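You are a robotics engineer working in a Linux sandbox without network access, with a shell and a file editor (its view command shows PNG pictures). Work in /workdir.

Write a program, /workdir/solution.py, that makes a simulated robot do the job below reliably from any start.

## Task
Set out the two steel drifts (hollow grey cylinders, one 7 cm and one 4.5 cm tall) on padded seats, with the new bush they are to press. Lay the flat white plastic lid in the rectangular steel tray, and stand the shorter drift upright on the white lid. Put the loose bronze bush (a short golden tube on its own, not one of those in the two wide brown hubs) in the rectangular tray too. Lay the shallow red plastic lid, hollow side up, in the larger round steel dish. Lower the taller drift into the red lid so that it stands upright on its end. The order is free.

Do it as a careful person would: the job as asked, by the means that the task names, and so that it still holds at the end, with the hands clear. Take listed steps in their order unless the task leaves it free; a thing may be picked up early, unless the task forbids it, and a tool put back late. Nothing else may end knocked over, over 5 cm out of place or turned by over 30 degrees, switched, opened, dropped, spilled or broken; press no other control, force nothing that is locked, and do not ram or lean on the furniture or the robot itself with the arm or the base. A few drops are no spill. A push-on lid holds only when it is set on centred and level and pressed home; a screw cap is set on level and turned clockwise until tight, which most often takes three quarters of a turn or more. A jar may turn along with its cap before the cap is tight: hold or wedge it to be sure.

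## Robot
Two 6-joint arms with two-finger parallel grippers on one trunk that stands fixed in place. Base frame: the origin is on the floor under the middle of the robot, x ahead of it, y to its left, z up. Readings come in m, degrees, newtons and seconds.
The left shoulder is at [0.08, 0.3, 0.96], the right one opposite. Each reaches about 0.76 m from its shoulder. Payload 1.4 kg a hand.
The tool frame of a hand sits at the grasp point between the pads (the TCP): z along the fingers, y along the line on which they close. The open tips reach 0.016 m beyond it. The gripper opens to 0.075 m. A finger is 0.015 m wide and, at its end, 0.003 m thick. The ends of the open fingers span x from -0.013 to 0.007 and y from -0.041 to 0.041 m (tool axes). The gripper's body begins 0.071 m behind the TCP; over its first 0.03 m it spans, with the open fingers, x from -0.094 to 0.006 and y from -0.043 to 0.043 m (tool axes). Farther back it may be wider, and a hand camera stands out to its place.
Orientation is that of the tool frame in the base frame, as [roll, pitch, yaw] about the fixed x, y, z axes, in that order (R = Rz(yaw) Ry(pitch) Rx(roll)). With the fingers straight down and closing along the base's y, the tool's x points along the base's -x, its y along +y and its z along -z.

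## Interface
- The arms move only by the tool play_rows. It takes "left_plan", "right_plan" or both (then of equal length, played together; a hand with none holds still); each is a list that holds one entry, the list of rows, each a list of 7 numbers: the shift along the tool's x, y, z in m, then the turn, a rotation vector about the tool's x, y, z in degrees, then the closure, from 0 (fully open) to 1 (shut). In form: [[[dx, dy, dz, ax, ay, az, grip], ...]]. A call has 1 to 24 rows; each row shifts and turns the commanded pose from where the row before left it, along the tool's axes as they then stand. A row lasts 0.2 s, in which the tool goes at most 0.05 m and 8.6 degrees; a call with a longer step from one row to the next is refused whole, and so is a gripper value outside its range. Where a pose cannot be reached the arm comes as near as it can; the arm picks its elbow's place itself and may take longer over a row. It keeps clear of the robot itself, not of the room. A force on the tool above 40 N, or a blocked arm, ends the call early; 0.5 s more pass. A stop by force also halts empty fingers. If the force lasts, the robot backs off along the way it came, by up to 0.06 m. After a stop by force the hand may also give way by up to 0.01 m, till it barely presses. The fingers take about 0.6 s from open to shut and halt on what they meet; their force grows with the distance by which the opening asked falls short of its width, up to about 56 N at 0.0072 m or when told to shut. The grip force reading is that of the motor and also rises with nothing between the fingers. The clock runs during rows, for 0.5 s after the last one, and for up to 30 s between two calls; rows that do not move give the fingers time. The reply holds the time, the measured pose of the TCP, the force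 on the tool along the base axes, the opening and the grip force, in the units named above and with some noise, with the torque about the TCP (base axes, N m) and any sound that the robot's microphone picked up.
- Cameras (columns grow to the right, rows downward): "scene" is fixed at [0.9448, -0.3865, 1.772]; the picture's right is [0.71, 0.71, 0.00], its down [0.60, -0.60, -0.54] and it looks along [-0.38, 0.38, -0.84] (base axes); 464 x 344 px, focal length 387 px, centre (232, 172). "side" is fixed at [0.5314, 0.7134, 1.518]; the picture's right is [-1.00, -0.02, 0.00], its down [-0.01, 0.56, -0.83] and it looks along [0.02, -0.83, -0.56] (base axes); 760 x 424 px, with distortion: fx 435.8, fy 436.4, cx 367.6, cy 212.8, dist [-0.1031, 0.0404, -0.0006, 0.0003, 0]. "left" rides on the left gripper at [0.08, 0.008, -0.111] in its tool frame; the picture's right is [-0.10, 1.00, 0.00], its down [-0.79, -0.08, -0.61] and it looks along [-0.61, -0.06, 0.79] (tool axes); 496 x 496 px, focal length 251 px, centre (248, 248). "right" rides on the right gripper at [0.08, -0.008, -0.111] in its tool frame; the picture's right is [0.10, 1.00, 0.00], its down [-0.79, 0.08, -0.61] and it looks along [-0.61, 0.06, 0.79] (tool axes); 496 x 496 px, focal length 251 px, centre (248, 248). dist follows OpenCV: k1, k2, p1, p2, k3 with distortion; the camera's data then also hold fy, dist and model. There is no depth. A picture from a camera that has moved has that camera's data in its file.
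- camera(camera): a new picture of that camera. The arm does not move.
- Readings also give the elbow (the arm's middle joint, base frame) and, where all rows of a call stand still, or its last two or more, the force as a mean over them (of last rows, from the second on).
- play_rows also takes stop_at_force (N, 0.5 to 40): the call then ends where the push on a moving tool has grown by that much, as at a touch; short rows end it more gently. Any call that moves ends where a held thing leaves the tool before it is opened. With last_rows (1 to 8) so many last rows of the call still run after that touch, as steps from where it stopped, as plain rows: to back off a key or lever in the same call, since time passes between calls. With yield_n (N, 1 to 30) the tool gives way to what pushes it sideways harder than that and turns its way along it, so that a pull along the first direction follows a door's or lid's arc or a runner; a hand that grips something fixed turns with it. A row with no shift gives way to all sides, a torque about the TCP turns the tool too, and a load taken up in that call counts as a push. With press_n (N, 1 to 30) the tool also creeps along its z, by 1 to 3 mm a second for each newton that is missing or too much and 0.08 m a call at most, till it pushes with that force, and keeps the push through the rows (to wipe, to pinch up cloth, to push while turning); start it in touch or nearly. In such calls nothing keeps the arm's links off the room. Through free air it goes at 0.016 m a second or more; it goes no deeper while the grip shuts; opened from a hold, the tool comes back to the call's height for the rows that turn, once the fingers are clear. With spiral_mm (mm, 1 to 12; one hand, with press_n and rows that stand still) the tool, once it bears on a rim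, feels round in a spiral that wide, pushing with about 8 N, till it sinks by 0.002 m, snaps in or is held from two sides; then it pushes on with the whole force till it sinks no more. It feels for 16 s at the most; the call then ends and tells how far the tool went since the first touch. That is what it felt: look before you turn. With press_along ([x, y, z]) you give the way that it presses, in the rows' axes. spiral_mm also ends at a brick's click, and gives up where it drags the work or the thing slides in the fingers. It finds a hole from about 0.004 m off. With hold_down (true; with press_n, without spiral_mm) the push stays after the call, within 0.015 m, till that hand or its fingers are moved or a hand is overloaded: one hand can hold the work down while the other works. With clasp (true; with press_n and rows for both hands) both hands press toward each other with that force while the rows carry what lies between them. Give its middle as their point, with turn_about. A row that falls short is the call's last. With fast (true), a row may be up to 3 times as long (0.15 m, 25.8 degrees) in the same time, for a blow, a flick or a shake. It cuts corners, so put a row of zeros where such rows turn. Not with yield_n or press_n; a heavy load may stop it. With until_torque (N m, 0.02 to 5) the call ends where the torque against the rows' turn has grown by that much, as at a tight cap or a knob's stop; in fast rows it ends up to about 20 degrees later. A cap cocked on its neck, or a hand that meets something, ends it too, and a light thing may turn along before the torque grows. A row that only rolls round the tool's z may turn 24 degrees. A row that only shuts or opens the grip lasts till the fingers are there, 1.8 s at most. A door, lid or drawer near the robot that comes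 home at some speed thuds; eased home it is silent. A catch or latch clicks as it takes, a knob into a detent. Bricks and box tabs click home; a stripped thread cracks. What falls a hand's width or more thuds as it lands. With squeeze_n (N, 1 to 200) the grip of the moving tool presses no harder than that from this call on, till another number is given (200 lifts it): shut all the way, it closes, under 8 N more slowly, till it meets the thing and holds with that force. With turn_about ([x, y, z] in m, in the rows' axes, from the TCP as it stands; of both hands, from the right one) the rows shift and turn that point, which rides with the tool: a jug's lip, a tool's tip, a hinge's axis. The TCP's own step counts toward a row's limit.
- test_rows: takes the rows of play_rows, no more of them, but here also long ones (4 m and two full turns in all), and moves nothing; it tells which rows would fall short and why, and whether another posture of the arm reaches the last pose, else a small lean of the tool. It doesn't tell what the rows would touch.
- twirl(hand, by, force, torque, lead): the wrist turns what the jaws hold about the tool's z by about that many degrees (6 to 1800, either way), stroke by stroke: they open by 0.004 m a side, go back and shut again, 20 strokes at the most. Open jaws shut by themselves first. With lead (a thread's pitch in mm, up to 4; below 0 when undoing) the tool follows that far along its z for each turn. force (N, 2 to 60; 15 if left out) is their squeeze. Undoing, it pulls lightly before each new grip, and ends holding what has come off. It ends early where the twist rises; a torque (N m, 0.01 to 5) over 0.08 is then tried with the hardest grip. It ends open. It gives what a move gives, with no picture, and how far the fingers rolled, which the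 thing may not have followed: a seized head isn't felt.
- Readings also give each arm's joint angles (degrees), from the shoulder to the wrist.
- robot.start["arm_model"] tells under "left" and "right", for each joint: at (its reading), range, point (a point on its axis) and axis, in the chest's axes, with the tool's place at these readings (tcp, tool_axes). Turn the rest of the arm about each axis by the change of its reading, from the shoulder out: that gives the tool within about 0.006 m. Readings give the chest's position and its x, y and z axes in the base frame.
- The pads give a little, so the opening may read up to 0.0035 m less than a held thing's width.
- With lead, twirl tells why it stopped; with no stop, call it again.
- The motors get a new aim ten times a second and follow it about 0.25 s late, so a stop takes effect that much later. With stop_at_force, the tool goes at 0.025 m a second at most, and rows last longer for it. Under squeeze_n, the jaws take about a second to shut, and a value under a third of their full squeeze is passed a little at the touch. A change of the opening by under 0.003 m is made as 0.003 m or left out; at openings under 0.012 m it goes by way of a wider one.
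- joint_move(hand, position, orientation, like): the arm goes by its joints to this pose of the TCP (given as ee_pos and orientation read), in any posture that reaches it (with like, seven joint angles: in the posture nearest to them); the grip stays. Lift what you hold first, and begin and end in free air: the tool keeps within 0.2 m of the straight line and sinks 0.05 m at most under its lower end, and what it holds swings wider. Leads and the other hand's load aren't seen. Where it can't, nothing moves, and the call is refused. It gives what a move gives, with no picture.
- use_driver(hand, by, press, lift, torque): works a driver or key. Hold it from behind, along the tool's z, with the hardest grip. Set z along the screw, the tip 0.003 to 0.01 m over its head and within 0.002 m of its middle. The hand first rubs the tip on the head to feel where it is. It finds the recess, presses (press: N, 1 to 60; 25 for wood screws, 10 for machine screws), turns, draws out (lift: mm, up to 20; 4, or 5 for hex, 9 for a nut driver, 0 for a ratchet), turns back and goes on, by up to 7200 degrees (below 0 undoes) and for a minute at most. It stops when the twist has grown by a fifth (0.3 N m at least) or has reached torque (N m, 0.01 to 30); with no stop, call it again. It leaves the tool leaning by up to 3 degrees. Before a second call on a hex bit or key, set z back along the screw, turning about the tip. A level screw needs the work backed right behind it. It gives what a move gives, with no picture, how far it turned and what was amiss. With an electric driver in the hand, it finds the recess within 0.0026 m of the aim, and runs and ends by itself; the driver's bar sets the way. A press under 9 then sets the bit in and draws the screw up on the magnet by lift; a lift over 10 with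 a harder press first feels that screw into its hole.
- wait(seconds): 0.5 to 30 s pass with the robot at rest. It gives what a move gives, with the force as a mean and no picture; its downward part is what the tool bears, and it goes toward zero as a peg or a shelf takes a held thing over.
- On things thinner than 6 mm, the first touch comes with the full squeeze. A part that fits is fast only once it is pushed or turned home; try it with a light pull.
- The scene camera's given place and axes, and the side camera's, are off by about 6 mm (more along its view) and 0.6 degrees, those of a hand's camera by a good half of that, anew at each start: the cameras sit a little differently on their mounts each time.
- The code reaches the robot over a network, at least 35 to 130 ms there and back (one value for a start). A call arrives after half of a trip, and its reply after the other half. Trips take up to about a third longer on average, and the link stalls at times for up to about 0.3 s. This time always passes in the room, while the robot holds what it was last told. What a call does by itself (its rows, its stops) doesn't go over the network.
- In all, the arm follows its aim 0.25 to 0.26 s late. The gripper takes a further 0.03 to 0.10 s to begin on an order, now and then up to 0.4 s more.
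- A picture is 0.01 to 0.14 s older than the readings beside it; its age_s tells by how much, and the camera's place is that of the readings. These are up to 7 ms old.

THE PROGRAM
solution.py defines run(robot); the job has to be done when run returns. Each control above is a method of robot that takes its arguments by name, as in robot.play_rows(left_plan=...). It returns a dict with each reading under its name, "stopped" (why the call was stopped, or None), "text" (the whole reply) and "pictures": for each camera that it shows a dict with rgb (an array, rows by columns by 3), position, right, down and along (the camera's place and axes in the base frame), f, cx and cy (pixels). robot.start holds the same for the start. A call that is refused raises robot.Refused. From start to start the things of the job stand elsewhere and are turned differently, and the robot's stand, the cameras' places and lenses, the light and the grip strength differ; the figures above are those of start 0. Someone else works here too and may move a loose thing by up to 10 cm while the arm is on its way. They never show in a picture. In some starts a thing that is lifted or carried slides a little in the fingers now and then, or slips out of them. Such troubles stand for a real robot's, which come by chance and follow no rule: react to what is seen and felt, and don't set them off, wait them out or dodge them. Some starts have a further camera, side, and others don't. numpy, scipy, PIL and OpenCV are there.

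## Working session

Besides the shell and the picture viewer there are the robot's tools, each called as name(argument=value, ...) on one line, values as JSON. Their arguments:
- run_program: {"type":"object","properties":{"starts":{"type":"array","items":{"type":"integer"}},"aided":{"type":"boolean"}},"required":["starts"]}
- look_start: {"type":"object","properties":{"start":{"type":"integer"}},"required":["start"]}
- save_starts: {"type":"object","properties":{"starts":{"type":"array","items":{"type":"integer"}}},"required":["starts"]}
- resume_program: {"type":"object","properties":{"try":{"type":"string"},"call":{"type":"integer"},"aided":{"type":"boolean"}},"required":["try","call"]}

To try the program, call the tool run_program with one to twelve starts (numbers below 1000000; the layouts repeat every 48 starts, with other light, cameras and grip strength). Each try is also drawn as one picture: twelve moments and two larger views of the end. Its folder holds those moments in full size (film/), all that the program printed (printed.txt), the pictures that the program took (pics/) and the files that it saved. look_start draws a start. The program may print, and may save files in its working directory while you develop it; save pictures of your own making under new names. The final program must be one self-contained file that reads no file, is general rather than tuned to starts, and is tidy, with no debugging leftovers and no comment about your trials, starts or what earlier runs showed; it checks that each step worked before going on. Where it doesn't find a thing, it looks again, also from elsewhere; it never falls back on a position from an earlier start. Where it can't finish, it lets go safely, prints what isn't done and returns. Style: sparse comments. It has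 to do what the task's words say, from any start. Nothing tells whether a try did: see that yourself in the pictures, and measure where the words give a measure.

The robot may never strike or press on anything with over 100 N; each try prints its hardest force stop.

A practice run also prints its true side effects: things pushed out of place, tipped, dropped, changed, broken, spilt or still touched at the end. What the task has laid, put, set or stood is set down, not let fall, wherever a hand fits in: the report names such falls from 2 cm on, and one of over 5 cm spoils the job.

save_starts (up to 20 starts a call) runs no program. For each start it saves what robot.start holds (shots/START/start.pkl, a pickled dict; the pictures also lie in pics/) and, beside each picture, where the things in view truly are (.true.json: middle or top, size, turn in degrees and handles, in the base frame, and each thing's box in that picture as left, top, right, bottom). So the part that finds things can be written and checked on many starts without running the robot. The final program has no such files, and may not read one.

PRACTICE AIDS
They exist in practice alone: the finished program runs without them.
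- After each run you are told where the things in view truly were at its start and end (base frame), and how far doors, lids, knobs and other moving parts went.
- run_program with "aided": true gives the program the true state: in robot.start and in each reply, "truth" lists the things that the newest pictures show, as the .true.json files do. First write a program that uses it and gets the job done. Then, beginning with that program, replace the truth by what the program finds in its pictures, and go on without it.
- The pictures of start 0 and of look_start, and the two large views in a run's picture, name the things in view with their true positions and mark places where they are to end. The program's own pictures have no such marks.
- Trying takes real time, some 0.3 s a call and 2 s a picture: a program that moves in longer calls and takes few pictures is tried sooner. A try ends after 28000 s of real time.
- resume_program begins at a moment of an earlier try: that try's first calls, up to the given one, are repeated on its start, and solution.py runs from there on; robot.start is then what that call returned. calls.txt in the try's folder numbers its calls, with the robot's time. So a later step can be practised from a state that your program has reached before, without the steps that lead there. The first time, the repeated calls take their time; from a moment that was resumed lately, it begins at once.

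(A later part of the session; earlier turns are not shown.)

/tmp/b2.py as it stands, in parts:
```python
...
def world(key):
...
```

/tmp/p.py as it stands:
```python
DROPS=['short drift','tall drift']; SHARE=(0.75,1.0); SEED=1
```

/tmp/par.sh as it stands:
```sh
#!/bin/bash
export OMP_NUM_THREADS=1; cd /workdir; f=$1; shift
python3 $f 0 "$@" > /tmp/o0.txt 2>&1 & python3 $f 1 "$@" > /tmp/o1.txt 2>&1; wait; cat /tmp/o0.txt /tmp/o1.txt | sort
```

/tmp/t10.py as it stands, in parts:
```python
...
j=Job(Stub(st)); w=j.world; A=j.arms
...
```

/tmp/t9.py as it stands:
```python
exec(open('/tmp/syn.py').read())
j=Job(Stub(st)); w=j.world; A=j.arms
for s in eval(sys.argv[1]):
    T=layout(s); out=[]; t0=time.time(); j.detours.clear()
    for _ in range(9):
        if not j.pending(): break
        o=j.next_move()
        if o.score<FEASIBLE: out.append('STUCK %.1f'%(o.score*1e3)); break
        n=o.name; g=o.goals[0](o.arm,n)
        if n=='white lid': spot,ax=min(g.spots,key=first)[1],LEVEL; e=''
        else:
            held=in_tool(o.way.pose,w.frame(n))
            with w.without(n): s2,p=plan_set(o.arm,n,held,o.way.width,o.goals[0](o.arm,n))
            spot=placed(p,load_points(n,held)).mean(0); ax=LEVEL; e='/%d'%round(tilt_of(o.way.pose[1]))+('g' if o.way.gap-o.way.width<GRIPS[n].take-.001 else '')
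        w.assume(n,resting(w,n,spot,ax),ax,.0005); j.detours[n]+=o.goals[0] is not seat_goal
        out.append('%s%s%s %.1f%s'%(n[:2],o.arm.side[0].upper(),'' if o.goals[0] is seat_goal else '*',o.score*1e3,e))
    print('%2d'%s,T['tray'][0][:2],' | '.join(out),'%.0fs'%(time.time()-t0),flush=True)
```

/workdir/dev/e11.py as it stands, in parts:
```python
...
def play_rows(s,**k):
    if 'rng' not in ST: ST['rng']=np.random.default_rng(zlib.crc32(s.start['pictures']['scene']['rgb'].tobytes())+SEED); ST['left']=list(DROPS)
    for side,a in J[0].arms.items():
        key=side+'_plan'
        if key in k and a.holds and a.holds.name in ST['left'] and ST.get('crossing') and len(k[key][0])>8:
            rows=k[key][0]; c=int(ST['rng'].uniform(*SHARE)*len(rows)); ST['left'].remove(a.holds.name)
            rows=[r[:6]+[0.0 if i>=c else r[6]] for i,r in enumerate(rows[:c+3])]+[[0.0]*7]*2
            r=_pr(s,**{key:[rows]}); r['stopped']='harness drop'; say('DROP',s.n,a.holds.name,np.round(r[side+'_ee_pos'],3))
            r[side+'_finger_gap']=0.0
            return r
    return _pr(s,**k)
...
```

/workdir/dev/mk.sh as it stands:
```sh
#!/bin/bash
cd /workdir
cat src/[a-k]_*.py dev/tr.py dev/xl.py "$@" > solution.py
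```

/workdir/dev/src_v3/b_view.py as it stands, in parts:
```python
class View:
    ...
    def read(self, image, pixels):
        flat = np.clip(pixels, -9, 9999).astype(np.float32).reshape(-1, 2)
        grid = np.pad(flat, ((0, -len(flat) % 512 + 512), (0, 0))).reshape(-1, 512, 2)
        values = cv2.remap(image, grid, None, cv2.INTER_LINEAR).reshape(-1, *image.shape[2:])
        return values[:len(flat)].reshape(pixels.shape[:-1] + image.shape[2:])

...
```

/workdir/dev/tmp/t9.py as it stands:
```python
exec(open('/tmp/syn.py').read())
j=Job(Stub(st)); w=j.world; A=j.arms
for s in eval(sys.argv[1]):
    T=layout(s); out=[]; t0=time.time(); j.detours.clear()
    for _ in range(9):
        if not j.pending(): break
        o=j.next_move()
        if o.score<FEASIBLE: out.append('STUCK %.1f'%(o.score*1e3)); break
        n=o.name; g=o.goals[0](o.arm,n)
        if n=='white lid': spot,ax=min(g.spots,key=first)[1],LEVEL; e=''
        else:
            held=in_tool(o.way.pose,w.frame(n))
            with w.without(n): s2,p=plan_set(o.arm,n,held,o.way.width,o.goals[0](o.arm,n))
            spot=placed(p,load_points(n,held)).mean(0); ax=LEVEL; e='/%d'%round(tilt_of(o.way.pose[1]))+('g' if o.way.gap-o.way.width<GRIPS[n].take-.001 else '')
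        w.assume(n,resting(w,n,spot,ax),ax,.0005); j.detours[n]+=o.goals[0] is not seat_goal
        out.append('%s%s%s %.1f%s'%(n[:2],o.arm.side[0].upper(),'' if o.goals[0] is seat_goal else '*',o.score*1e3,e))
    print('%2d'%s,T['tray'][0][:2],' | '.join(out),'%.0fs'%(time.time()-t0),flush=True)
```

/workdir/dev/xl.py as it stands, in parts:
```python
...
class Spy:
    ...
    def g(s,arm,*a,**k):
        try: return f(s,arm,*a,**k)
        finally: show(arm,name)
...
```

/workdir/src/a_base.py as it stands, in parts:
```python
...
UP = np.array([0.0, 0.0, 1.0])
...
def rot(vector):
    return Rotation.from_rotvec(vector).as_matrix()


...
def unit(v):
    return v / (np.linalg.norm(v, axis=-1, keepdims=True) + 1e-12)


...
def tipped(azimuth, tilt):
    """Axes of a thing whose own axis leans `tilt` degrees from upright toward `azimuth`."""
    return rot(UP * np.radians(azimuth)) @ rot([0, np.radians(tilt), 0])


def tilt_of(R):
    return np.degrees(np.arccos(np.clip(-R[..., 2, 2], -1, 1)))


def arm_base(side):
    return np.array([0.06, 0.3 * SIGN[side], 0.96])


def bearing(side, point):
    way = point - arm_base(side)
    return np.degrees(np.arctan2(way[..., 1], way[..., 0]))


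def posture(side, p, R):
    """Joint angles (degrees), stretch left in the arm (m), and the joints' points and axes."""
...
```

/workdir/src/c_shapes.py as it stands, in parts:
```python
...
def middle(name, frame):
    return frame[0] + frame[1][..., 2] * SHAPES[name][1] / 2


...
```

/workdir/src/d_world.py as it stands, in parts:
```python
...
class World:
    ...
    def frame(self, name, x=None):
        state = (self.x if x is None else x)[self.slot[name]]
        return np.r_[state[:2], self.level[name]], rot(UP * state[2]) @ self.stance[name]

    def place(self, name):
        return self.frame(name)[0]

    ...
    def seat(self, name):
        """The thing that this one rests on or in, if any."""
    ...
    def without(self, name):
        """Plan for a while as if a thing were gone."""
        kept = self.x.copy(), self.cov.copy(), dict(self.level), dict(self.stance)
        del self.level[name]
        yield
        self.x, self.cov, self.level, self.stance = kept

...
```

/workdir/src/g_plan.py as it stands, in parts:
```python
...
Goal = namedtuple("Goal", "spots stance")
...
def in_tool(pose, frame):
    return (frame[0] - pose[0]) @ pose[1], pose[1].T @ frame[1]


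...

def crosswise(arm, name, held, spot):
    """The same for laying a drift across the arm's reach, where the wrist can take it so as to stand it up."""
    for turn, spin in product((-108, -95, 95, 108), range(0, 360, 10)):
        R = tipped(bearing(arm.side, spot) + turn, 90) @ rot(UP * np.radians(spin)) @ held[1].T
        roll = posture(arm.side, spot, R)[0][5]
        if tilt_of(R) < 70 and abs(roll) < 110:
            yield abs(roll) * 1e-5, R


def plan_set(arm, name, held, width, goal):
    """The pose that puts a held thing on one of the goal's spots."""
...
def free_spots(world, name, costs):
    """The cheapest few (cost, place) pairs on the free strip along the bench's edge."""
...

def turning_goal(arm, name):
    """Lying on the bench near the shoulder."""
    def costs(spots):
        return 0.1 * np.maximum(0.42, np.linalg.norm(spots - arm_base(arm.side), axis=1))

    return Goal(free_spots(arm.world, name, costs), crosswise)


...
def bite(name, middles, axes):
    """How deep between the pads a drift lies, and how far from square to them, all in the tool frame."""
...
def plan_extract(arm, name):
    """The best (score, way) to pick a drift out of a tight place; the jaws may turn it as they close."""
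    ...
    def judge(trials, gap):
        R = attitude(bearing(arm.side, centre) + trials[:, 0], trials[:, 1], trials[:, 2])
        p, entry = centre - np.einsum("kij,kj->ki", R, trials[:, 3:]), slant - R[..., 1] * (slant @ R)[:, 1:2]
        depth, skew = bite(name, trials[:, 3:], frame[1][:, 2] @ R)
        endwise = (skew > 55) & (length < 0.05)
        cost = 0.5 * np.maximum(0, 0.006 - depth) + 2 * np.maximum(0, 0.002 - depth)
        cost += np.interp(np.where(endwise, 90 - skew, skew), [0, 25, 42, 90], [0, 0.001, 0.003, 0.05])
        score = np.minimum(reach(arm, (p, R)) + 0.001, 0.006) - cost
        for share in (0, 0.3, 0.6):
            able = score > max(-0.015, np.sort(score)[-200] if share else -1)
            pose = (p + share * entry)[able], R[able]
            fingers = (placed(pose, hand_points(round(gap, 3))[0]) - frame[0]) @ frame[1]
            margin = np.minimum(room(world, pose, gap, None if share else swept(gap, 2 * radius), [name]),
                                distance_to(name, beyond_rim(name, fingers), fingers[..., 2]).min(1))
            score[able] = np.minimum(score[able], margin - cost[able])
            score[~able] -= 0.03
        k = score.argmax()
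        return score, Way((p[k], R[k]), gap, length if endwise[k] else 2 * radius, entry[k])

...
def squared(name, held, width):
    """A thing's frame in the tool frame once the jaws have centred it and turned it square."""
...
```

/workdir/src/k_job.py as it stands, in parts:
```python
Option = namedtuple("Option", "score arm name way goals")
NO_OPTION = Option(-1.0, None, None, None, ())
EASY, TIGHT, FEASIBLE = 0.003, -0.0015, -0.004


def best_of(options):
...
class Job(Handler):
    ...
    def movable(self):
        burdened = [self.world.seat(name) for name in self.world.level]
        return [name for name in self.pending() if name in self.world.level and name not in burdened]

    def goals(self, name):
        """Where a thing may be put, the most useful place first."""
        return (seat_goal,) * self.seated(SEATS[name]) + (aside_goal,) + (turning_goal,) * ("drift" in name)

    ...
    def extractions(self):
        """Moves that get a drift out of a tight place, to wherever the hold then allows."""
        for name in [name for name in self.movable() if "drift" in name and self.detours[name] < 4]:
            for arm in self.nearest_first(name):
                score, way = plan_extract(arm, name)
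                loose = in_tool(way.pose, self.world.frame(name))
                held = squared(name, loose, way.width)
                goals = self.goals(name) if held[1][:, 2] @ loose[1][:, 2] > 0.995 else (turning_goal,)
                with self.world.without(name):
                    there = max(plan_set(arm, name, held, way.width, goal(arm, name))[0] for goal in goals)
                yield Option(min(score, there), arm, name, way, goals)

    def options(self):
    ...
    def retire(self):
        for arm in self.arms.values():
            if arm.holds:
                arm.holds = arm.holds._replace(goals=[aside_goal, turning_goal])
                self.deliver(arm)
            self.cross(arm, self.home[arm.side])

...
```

```bash
cd /workdir; time timeout 570 /tmp/par.sh /tmp/b2.py
```

```text
021_23_123 OK  0.67 sh [-0.044  0.057] az0 t0 shR seat 3.8/psi47 t47 7s
021_23_225 BAD 0.67 ta [-0.014  0.002] az0 t89 reL seat 0.1/psi70 t70 g | STUCK -81.2 21s
021_25_307 BAD 0.74 ta [ 0.017 -0.005] az-38 t100 STUCK -46.4 7s
021_27_125 OK  0.73 sh [-0.048  0.058] az0 t0 shR seat 4.1/psi57 t57 6s
021_27_279 OK  0.72 ta [-0.047  0.017] az152 t59 taL asid -3.8/psi30 t54 | taL seat 10.9/psi70 t70 9s
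021_29_140 OK  0.68 sh [-0.017  0.057] az128 t12 shR turn 3.5/psi58 t57 sk26 | shR seat 12.0/psi61 t29 9s
021_29_261 OK  0.68 ta [-0.05   0.001] az176 t53 taL asid -2.0/psi20 t72 | taL seat 11.5/psi58 t58 12s
025_35_200 OK  0.68 ta [0.035 0.   ] az9 t68 taL turn -2.0/psi125 t58 | taL seat 12.0/psi73 t17 8s
026_0_213 OK  0.74 ta [-0.029  0.015] az115 t90 taL turn -1.1/psi28 t62 sk24 | taL asid 8.0/psi61 t29 | reL seat 1.6/psi52 t52 g | taL seat 10.9/psi70 t70 23s
026_12_127 OK  0.73 sh [0.01  0.004] az0 t180 shR turn -2.0/psi120 t60 | shR seat 8.7/psi61 t35 4s
026_12_198 BAD 0.74 ta [-0.014 -0.027] az-25 t89 STUCK -132.9 8s
026_14_125 OK  0.68 sh [-0.038  0.06 ] az148 t59 shR turn 0.7/psi90 t60 ends sk17 g | shR seat 10.4/psi61 t31 12s
026_14_197 BAD 0.68 ta [0.031 0.01 ] az0 t100 STUCK -139.0 9s
026_20_127 OK  0.68 sh [-0.018  0.039] az0 t0 shR seat 6.5/psi52 t52 g 1s
026_2_211 OK  0.68 ta [-0.   -0.03] az-19 t80 taL turn 5.6/psi130 t51 sk5 | taL seat 12.0/psi73 t17 10s
026_36_141 OK  0.58 sh [-0.028  0.052] az0 t0 shR seat 6.0/psi34 t34 6s
026_36_210 OK  0.58 ta [-0.05   0.001] az-179 t56 taL asid -2.0/psi20 t46 | taL seat 12.0/psi49 t49 15s
026_6_129 BAD 0.74 ta [-0.013 -0.013] az-76 t77 STUCK -4.5 6s
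026_8_125 OK  0.69 sh [-0.047 -0.032] az0 t0 shL seat 1.7/psi54 t54 6s
026_8_195 OK  0.69 ta [ 0.009 -0.001] az16 t80 taL turn -2.0/psi125 t45 | taL seat 12.0/psi61 t29 8s
026_9_169 OK  0.73 ta [-0.015  0.037] az-162 t89 taL turn -2.6/psi32 t58 sk12 | taL seat 12.0/psi61 t29 7s
real	1m49.773s
user	3m13.137s
sys	0m1.438s
```

```bash
cd /workdir; python3 - <<'EOF'
p='src/g_plan.py'; s=open(p).read()
s=s.replace('''def crosswise(arm, name, held, spot):
    """The same for laying a drift across the arm's reach, where the wrist can take it so as to stand it up."""
    for turn, spin in product((-108, -95, 95, 108), range(0, 360, 10)):
        R = tipped(bearing(arm.side, spot) + turn, 90) @ rot(UP * np.radians(spin)) @ held[1].T
        roll = posture(arm.side, spot, R)[0][5]
        if tilt_of(R) < 70 and abs(roll) < 110:
            yield abs(roll) * 1e-5, R
''','''def lying(arm, name, held, spot, turns=range(0, 360, 20)):
    """The same for laying a drift down."""
    for turn, spin in product(turns, range(0, 360, 10)):
        R = tipped(bearing(arm.side, spot) + turn, 90) @ rot(UP * np.radians(spin)) @ held[1].T
        roll = posture(arm.side, spot, R)[0][5]
        if tilt_of(R) < 70 and abs(roll) < 110:
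            yield abs(roll) * 1e-5, R


def crosswise(arm, name, held, spot):
    """Lying across the arm's reach, where the wrist can take a drift so as to stand it up."""
    return lying(arm, name, held, spot, (-108, -95, 95, 108))
''')
s=s.replace('''def turning_goal(arm, name):
    """Lying on the bench near the shoulder."""
    def costs(spots):
        return 0.1 * np.maximum(0.42, np.linalg.norm(spots - arm_base(arm.side), axis=1))

    return Goal(free_spots(arm.world, name, costs), crosswise)
''','''def lying_goal(arm, name):
    """Lying on the bench near the shoulder."""
    def costs(spots):
        return 0.1 * np.maximum(0.42, np.linalg.norm(spots - arm_base(arm.side), axis=1))

    return Goal(free_spots(arm.world, name, costs), lying)


def turning_goal(arm, name):
    return lying_goal(arm, name)._replace(stance=crosswise)
''')
open(p,'w').write(s)
p='src/k_job.py'; s=open(p).read()
s=s.replace('''(turning_goal,) * ("drift" in name)''','''LYING * ("drift" in name)''')
s=s.replace('''> 0.995 else (turning_goal,)
                with self.world.without(name):
                    there = max(plan_set(arm, name, held, way.width, goal(arm, name))[0] for goal in goals)
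                yield Option(min(score, there), arm, name, way, goals)
''','''> 0.995 else LYING
                with self.world.without(name):
                    there = {goal: plan_set(arm, name, held, way.width, goal(arm, name))[0] for goal in goals}
                goals = [goal for goal in goals if there[goal] >= min(0, max(there.values()))]
                yield Option(min(score, there[goals[0]]), arm, name, way, goals)
''')
s=s.replace("goals=[aside_goal, turning_goal]","goals=(aside_goal, *LYING)")
s=s.replace("EASY, TIGHT, FEASIBLE = 0.003, -0.0015, -0.004\n","EASY, TIGHT, FEASIBLE = 0.003, -0.0015, -0.004\nLYING = turning_goal, lying_goal\n")
open(p,'w').write(s)
EOF
time timeout 570 /tmp/par.sh /tmp/b2.py
```

```text
021_23_123 OK  0.67 sh [-0.044  0.057] az0 t0 shR seat 3.8/psi47 t47 7s
021_23_225 OK  0.67 ta [-0.014  0.002] az0 t89 reL seat 0.1/psi70 t70 g | taL lyin 5.0/psi135 t45 sk4 | taL turn 4.0/psi110 t20 | taL seat 12.0/psi61 t29 25s
021_25_307 BAD 0.74 ta [ 0.017 -0.005] az-38 t100 STUCK -46.4 7s
021_27_125 OK  0.73 sh [-0.048  0.058] az0 t0 shR asid 4.1/psi57 t57 | shR seat 9.0/psi61 t61 6s
021_27_279 OK  0.72 ta [-0.047  0.017] az152 t59 taL asid -3.8/psi30 t54 | taL seat 10.9/psi70 t70 9s
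021_29_140 OK  0.68 sh [-0.017  0.057] az128 t12 shR turn 3.5/psi58 t57 sk26 | shR seat 12.0/psi61 t29 8s
021_29_261 OK  0.68 ta [-0.05   0.001] az176 t53 taL asid -2.0/psi20 t72 | taL seat 11.5/psi58 t58 11s
025_35_200 OK  0.68 ta [0.035 0.   ] az9 t68 taL lyin 6.0/psi132 t65 | taL turn 4.0/psi110 t20 | taL seat 12.0/psi73 t17 13s
026_0_213 OK  0.74 ta [-0.029  0.015] az115 t90 taL turn -1.1/psi28 t62 sk24 | taL asid 8.0/psi61 t29 | reL seat 1.6/psi52 t52 g | taL seat 10.9/psi70 t70 22s
026_12_127 OK  0.73 sh [0.01  0.004] az0 t180 shR lyin 6.0/psi117 t63 | shR seat 3.7/psi61 t41 g 5s
026_12_198 OK  0.74 ta [-0.014 -0.027] az-25 t89 taL lyin 1.0/psi147 t60 sk6 g | taL turn 4.0/psi110 t20 | taL seat 10.4/psi67 t25 12s
026_14_125 OK  0.68 sh [-0.038  0.06 ] az148 t59 shR turn 0.7/psi90 t60 ends sk17 g | shR seat 10.4/psi61 t31 12s
026_14_197 OK  0.68 ta [0.031 0.01 ] az0 t100 taL lyin 6.0/psi159 t59 | taL turn 4.0/psi110 t20 | taL seat 12.0/psi61 t29 15s
026_20_127 OK  0.68 sh [-0.018  0.039] az0 t0 shR seat 6.5/psi52 t52 g 1s
026_2_211 OK  0.68 ta [-0.   -0.03] az-19 t80 taL turn 5.6/psi130 t51 sk5 | taL seat 12.0/psi73 t17 8s
026_36_141 OK  0.58 sh [-0.028  0.052] az0 t0 shR seat 6.0/psi34 t34 6s
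026_36_210 OK  0.58 ta [-0.05   0.001] az-179 t56 taL lyin 6.0/psi29 t28 | taL turn 4.4/psi90 t0 | taL seat 12.0/psi61 t29 18s
026_6_129 OK  0.74 ta [-0.013 -0.013] az-76 t77 taL lyin 2.7/psi138 t65 sk27 | taL turn 4.0/psi110 t20 | taL seat 10.4/psi61 t31 11s
026_8_125 OK  0.69 sh [-0.047 -0.032] az0 t0 shL asid 1.7/psi54 t54 | shR seat 9.8/psi61 t61 7s
026_8_195 OK  0.69 ta [ 0.009 -0.001] az16 t80 taL turn -2.0/psi125 t45 | taL seat 12.0/psi61 t29 8s
026_9_169 OK  0.73 ta [-0.015  0.037] az-162 t89 taL lyin 2.1/psi32 t58 sk12 | taL turn 4.3/psi70 t20 | taL seat 12.0/psi61 t29 10s
real	1m54.760s
user	3m39.284s
sys	0m1.266s
```

```bash
cd /workdir; cat > /tmp/u15.py <<'EOF'
exec(open('/tmp/b2.py').read().split("if sys.argv[0].endswith('b2")[0])
nm=world(sys.argv[1]); print({k:(w.place(k),w.seat(k)) for k in w.level}); print(j.movable())
for arm in A.values():
    sc,way=plan_extract(arm,nm); h=in_tool(way.pose,w.frame(nm)); held=squared(nm,h,way.width)
    with w.without(nm): print(arm.side,sc,br(way.pose),held[1][:,2],middle(nm,held),[plan_set(arm,nm,held,way.width,g(arm,nm))[0] for g in j.goals(nm)])
EOF
python3 /tmp/u15.py 021_25_307
```

```text
{'tray': (array([ 0.744, -0.128,  0.9  ]), None), 'dish': (array([0.731, 0.093, 0.9  ]), None), 'white lid': (array([ 0.756, -0.101,  0.904]), 'tray'), 'bush': (array([ 0.734, -0.173,  0.904]), 'tray'), 'red lid': (array([0.753, 0.082, 0.914]), 'dish'), 'short drift': (array([ 0.754, -0.101,  0.909]), 'white lid'), 'tall drift': (array([0.722, 0.11 , 0.942]), 'dish')}
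['tall drift']
left 0.004562622659409093 [0.727 0.114 0.945] az-37 t64 [-0.282  0.     0.959] [-0.006  0.     0.034] [np.float64(-0.18786549374301595), np.float64(-0.16510099572112685), -1.0, -1.0]
right -0.04636053909169662 [0.724 0.099 0.941] az23 t75 [-0.866  0.     0.501] [-0.02  0.    0.02] [np.float64(-0.11647662866826172), np.float64(-0.06660562301346755), np.float64(0.01097503934240639), np.float64(0.011991343890669966)]
```

```bash
cd /workdir; python3 - <<'EOF'
p='src/g_plan.py'; s=open(p).read()
s=s.replace('''        depth, skew = bite(name, trials[:, 3:], frame[1][:, 2] @ R)
        endwise = (skew > 55) & (length < 0.05)
        cost = 0.5 * np.maximum(0, 0.006 - depth) + 2 * np.maximum(0, 0.002 - depth)
''','''        axes = frame[1][:, 2] @ R
        depth, skew = bite(name, trials[:, 3:], axes)
        endwise = (skew > 55) & (length < 0.05)
        cost = 0.5 * np.maximum(0, 0.006 - depth) + 2 * np.maximum(0, 0.002 - depth)
        cost += 0.2 * np.maximum(0, unit(axes[:, ::2])[:, 1] - 0.9) * ~endwise
''')
open(p,'w').write(s)
EOF
/tmp/par.sh /tmp/b2.py 021_25_307 026_14_197 026_12_198 026_6_129
export OMP_NUM_THREADS=1; (python3 /tmp/t9.py "range(0,24)" > /tmp/o0.txt 2>&1 & python3 /tmp/t9.py "range(24,48)" > /tmp/o1.txt 2>&1; wait); cat /tmp/o0.txt /tmp/o1.txt | cut -c1-170
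```

```text
021_25_307 BAD 0.74 ta [ 0.017 -0.005] az-38 t100 STUCK -30.0 6s
026_12_198 OK  0.74 ta [-0.014 -0.027] az-25 t89 taL lyin 1.2/psi151 t60 sk6 g | taL turn 4.0/psi110 t20 | taL seat 10.4/psi67 t25 11s
026_14_197 OK  0.68 ta [0.031 0.01 ] az0 t100 taR lyin -0.8/psi152 t66 sk6 | taR turn 4.0/psi110 t20 | taR seat 10.4/psi67 t25 13s
026_6_129 OK  0.74 ta [-0.013 -0.013] az-76 t77 taL lyin 2.7/psi138 t65 sk27 | taL turn 4.0/psi110 t20 | taL seat 10.4/psi61 t31 11s
 0 [ 0.73 -0.18] whR 11.4 | buR 6.2/49 | shR 11.4/61 | reL 0.8/52 | taL 11.1/67 3s
 1 [ 0.73 -0.18] whR 11.4 | buR 6.2/49 | shR 11.4/61 | reL 7.0/55 | taL 11.1/67 3s
 2 [ 0.68 -0.13] whR 11.4 | buR 10.8/49 | shR 10.6/52 | reL 10.7/43 | taL 11.7/55 4s
 3 [ 0.68 -0.13] whR 11.2 | buR 10.8/49 | shR 11.7/55 | reL 10.1/46 | taL 11.7/55 3s
 4 [ 0.68 -0.13] whR 11.2 | buR 10.8/49 | shR 11.7/55 | reL 10.7/43 | taL 11.7/55 4s
 5 [ 0.68 -0.18] whR 11.4 | buR 11.2/49 | shR 11.7/55 | reL 9.1/49 | taL 11.5/58 3s
 6 [ 0.73 -0.13] whR 11.4 | buR 3.9/55 | shR 8.6/61 | reL 5.7/49 | taL 11.2/64 3s
 7 [ 0.58 -0.13] whR 11.3 | buR 10.7/49 | shR 8.8/46 | reL 11.7/43 | taL 12.0/49 3s
 8 [ 0.68 -0.03] whR 11.4 | buR 6.0/55 | shL 5.5/61 | reL 11.7/43 | taL 12.0/49 3s
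 9 [ 0.73 -0.08] whR 8.4 | reL 9.5/49 | taL 11.5/58 | shR 1.6/64 | buR -0.4/49 21s
10 [ 0.68 -0.13] whR 11.4 | buR 10.8/49 | shR 11.7/55 | reL 10.7/43 | taL 11.7/55 5s
11 [ 0.68 -0.08] whR 10.4 | buR 8.9/55 | shR 11.5/58 | reL 11.2/46 | taL 11.8/52 3s
12 [ 0.73 -0.13] whR 11.4 | buR 3.9/55 | shR 8.6/61 | reL 7.4/52 | taL 11.2/64 3s
13 [ 0.73 -0.13] whR 11.4 | buR 3.9/55 | shR 8.6/61 | reL 7.4/55 | taL 11.2/64 4s
14 [ 0.68 -0.13] whR 11.4 | buR 10.8/49 | shR 11.7/55 | reL 8.9/43 | taL 11.8/52 5s
15 [ 0.68 -0.03] whR 11.4 | buR 6.0/55 | shL 5.5/61 | reL 11.7/43 | taL 12.0/49 3s
16 [ 0.73 -0.18] whR 11.4 | buR 6.2/49 | shR 11.4/61 | reL 1.2/52 | taL 10.9/70 6s
17 [ 0.73 -0.13] whR 11.0 | buR 3.9/55 | shR 8.6/61 | reL 8.7/49 | taL 11.5/58 4s
18 [ 0.68 -0.13] whR 11.4 | buR 10.8/49 | shR 11.7/55 | reL 10.1/46 | taL 11.7/55 5s
19 [ 0.73 -0.18] whR 11.4 | buR 6.2/49 | shR 11.4/61 | reL 1.8/49 | taL 11.1/67 4s
20 [ 0.68 -0.18] whR 11.4 | buR 11.2/49 | shR 11.8/52 | reL 10.7/43 | taL 11.8/52 1s
21 [ 0.73 -0.18] whR 10.6 | buR 6.2/49 | shR 11.4/61 | reL 7.4/55 | taL 11.2/64 4s
22 [ 0.68 -0.13] whR 11.4 | buR 10.8/49 | shR 11.7/55 | reL 9.9/43 | taL 11.8/52 3s
23 [ 0.68 -0.13] whR 11.4 | buR 10.8/49 | shR 11.7/55 | reL 10.7/43 | taL 11.7/55 5s
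24 [ 0.73 -0.08] whR 8.4 | reL 5.3/49 | taL 11.4/61 | shR 1.6/64 | buR -0.4/49 20s
25 [ 0.73 -0.13] whR 11.4 | buR 3.9/55 | shR 8.6/61 | reL 4.8/49 | taL 11.2/64 3s
26 [ 0.68 -0.13] whR 11.3 | buR 9.0/49 | shR 11.7/55 | reL 9.8/43 | taL 11.5/58 1s
27 [ 0.73 -0.13] whR 11.4 | buR 3.9/55 | shR 8.6/61 | reL 7.4/52 | taL 11.2/64 3s
28 [ 0.73 -0.18] whR 11.4 | buR 6.1/49 | shR 11.4/61 | reL 6.2/49 | taL 11.1/67 3s
29 [ 0.68 -0.13] whR 11.4 | buR 10.8/49 | shR 9.5/61 | reL 10.1/46 | taL 11.7/55 3s
30 [ 0.73 -0.08] whR 8.4 | reL 5.2/49 | taL 11.1/58 | shR 1.6/64 | buR -0.4/49 21s
31 [ 0.73 -0.13] whR 11.4 | buR 3.9/55 | shR 8.6/61 | reL 7.4/55 | taL 11.2/64 4s
32 [ 0.68 -0.13] whR 11.4 | buR 10.8/49 | shR 11.7/55 | reL 11.2/46 | taL 12.0/49 4s
33 [ 0.68 -0.03] whR 11.4 | buR 6.0/55 | shL 5.5/61 | reL 11.6/46 | taL 12.0/49 3s
34 [ 0.68 -0.13] whR 11.4 | buR 10.8/49 | shR 11.4/52 | reL 11.7/43 | taL 12.0/49 3s
35 [ 0.68 -0.13] whR 11.4 | buR 10.8/49 | shR 11.7/55 | reL 10.7/43 | taL 11.7/55 5s
36 [ 0.58 -0.13] whR 10.4 | buR 10.7/49 | shR 12.0/49 | reL 11.7/43 | taL 12.0/49 4s
37 [ 0.68 -0.18] whR 11.2 | buR 11.2/49 | shR 11.8/52 | reL 9.5/49 | taL 11.2/58 3s
38 [ 0.68 -0.13] whR 11.4 | buR 10.8/49 | shR 9.8/52 | reL 10.7/43 | taL 11.7/55 3s
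39 [ 0.68 -0.18] whR 11.4 | buR 11.2/49 | shR 11.8/52 | reL 7.7/49 | taL 11.5/58 3s
40 [ 0.68 -0.08] whR 11.4 | buR 8.9/55 | shR 11.5/58 | reL 11.6/46 | taL 12.0/49 3s
41 [ 0.73 -0.13] whR 11.4 | buR 3.9/55 | shR 8.6/61 | reL 6.7/52 | taL 11.4/61 3s
42 [ 0.68 -0.13] whR 11.4 | buR 10.8/49 | shR 11.7/55 | reL 10.7/43 | taL 11.7/55 3s
43 [ 0.68 -0.13] whR 11.2 | buR 10.8/49 | shR 11.0/52 | reL 10.7/43 | taL 11.7/55 5s
44 [ 0.68 -0.13] whR 11.4 | buR 10.8/49 | shR 11.7/55 | reL 10.7/43 | taL 11.8/52 3s
45 [ 0.73 -0.08] whR 8.4 | reL 8.9/49 | taL 11.4/61 | shR 1.6/64 | buR -0.4/49 22s
46 [ 0.68 -0.03] whR 11.4 | buR 6.0/55 | shL 5.5/61 | reL 11.7/43 | taL 12.0/49 3s
47 [ 0.68 -0.13] whR 11.4 | buR 10.8/49 | shR 11.7/55 | reL 10.7/43 | taL 11.7/55 3s
```

```bash
cd /workdir; sed -i 's/cost += 0.2 \* np.maximum(0, unit(axes\[:, ::2\])\[:, 1\] - 0.9) \* ~endwise/cost += 0.5 * np.maximum(0, unit(axes[:, ::2])[:, 1] - 0.93) * ~endwise/' src/g_plan.py; grep -n "0.93" src/g_plan.py
sed -i 's/for i,r in enumerate(rows\[:c+3\])\]+\[\[0.0\]\*7\]\*2/for i,r in enumerate(rows[:c+3])]+[[0.0]*7]*2\n            if len(rows)>24: _pr(s,**{key:[rows[:10]]}); rows=rows[10:]/' dev/e11.py; sed -n 8,14p dev/e11.py
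mkdir -p dev/src_v4; cp src/*.py dev/src_v4/
echo "DROPS=['tall drift','short drift']; SHARE=(0.75,1.0); SEED=1" > /tmp/p.py; dev/mk.sh dev/e10.py dev/e11.py /tmp/p.py; python3 -c "import ast;ast.parse(open('solution.py').read())"; cat dev/summ.py
```

```text
251:        cost += 0.5 * np.maximum(0, unit(axes[:, ::2])[:, 1] - 0.93) * ~endwise
        if key in k and a.holds and a.holds.name in ST['left'] and ST.get('crossing') and len(k[key][0])>8:
            rows=k[key][0]; c=int(ST['rng'].uniform(*SHARE)*len(rows)); ST['left'].remove(a.holds.name)
            rows=[r[:6]+[0.0 if i>=c else r[6]] for i,r in enumerate(rows[:c+3])]+[[0.0]*7]*2
            if len(rows)>24: _pr(s,**{key:[rows[:10]]}); rows=rows[10:]
            r=_pr(s,**{key:[rows]}); r['stopped']='harness drop'; say('DROP',s.n,a.holds.name,np.round(r[side+'_ee_pos'],3))
            r[side+'_finger_gap']=0.0
            return r
import pickle, json, glob, numpy as np
ab={'bush drift45':'S','bush drift70':'T','red lid':'R','spare bronze bush':'B','steel parts dish':'D','steel parts tray':'Y','tub lid':'W'}
sizes={}
for s in range(60):
    d=pickle.load(open(f'shots/{s}/start.pkl','rb'))
    th={}
    for f in glob.glob(f'shots/{s}/pics/*.true.json'):
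        for t in json.load(open(f))['things']:
            if 'centre' in t:
                n=t['name']
                if n=='bush drift': n+='%d'%round(t['size'][2]*1000)
                th[ab.get(n,n)]=t
                sizes.setdefault(n,set()).add((tuple(t.get('size',())),tuple(t.get('foot_top_z',())),t.get('tilt')))
    sc=d['pictures']['scene']
    print(s, 'side' in d['pictures'], np.round(sc['position'],2), sc['f'], 'dist' in sc, ' '.join(f"{n}:{t['centre'][0]:.3f},{t['centre'][1]:.3f}"+(f"/{t.get('yaw')}" if n in 'DY' else '') for n,t in sorted(th.items()) if n!='hex key'))
for k,v in sizes.items(): print(k,v)
```

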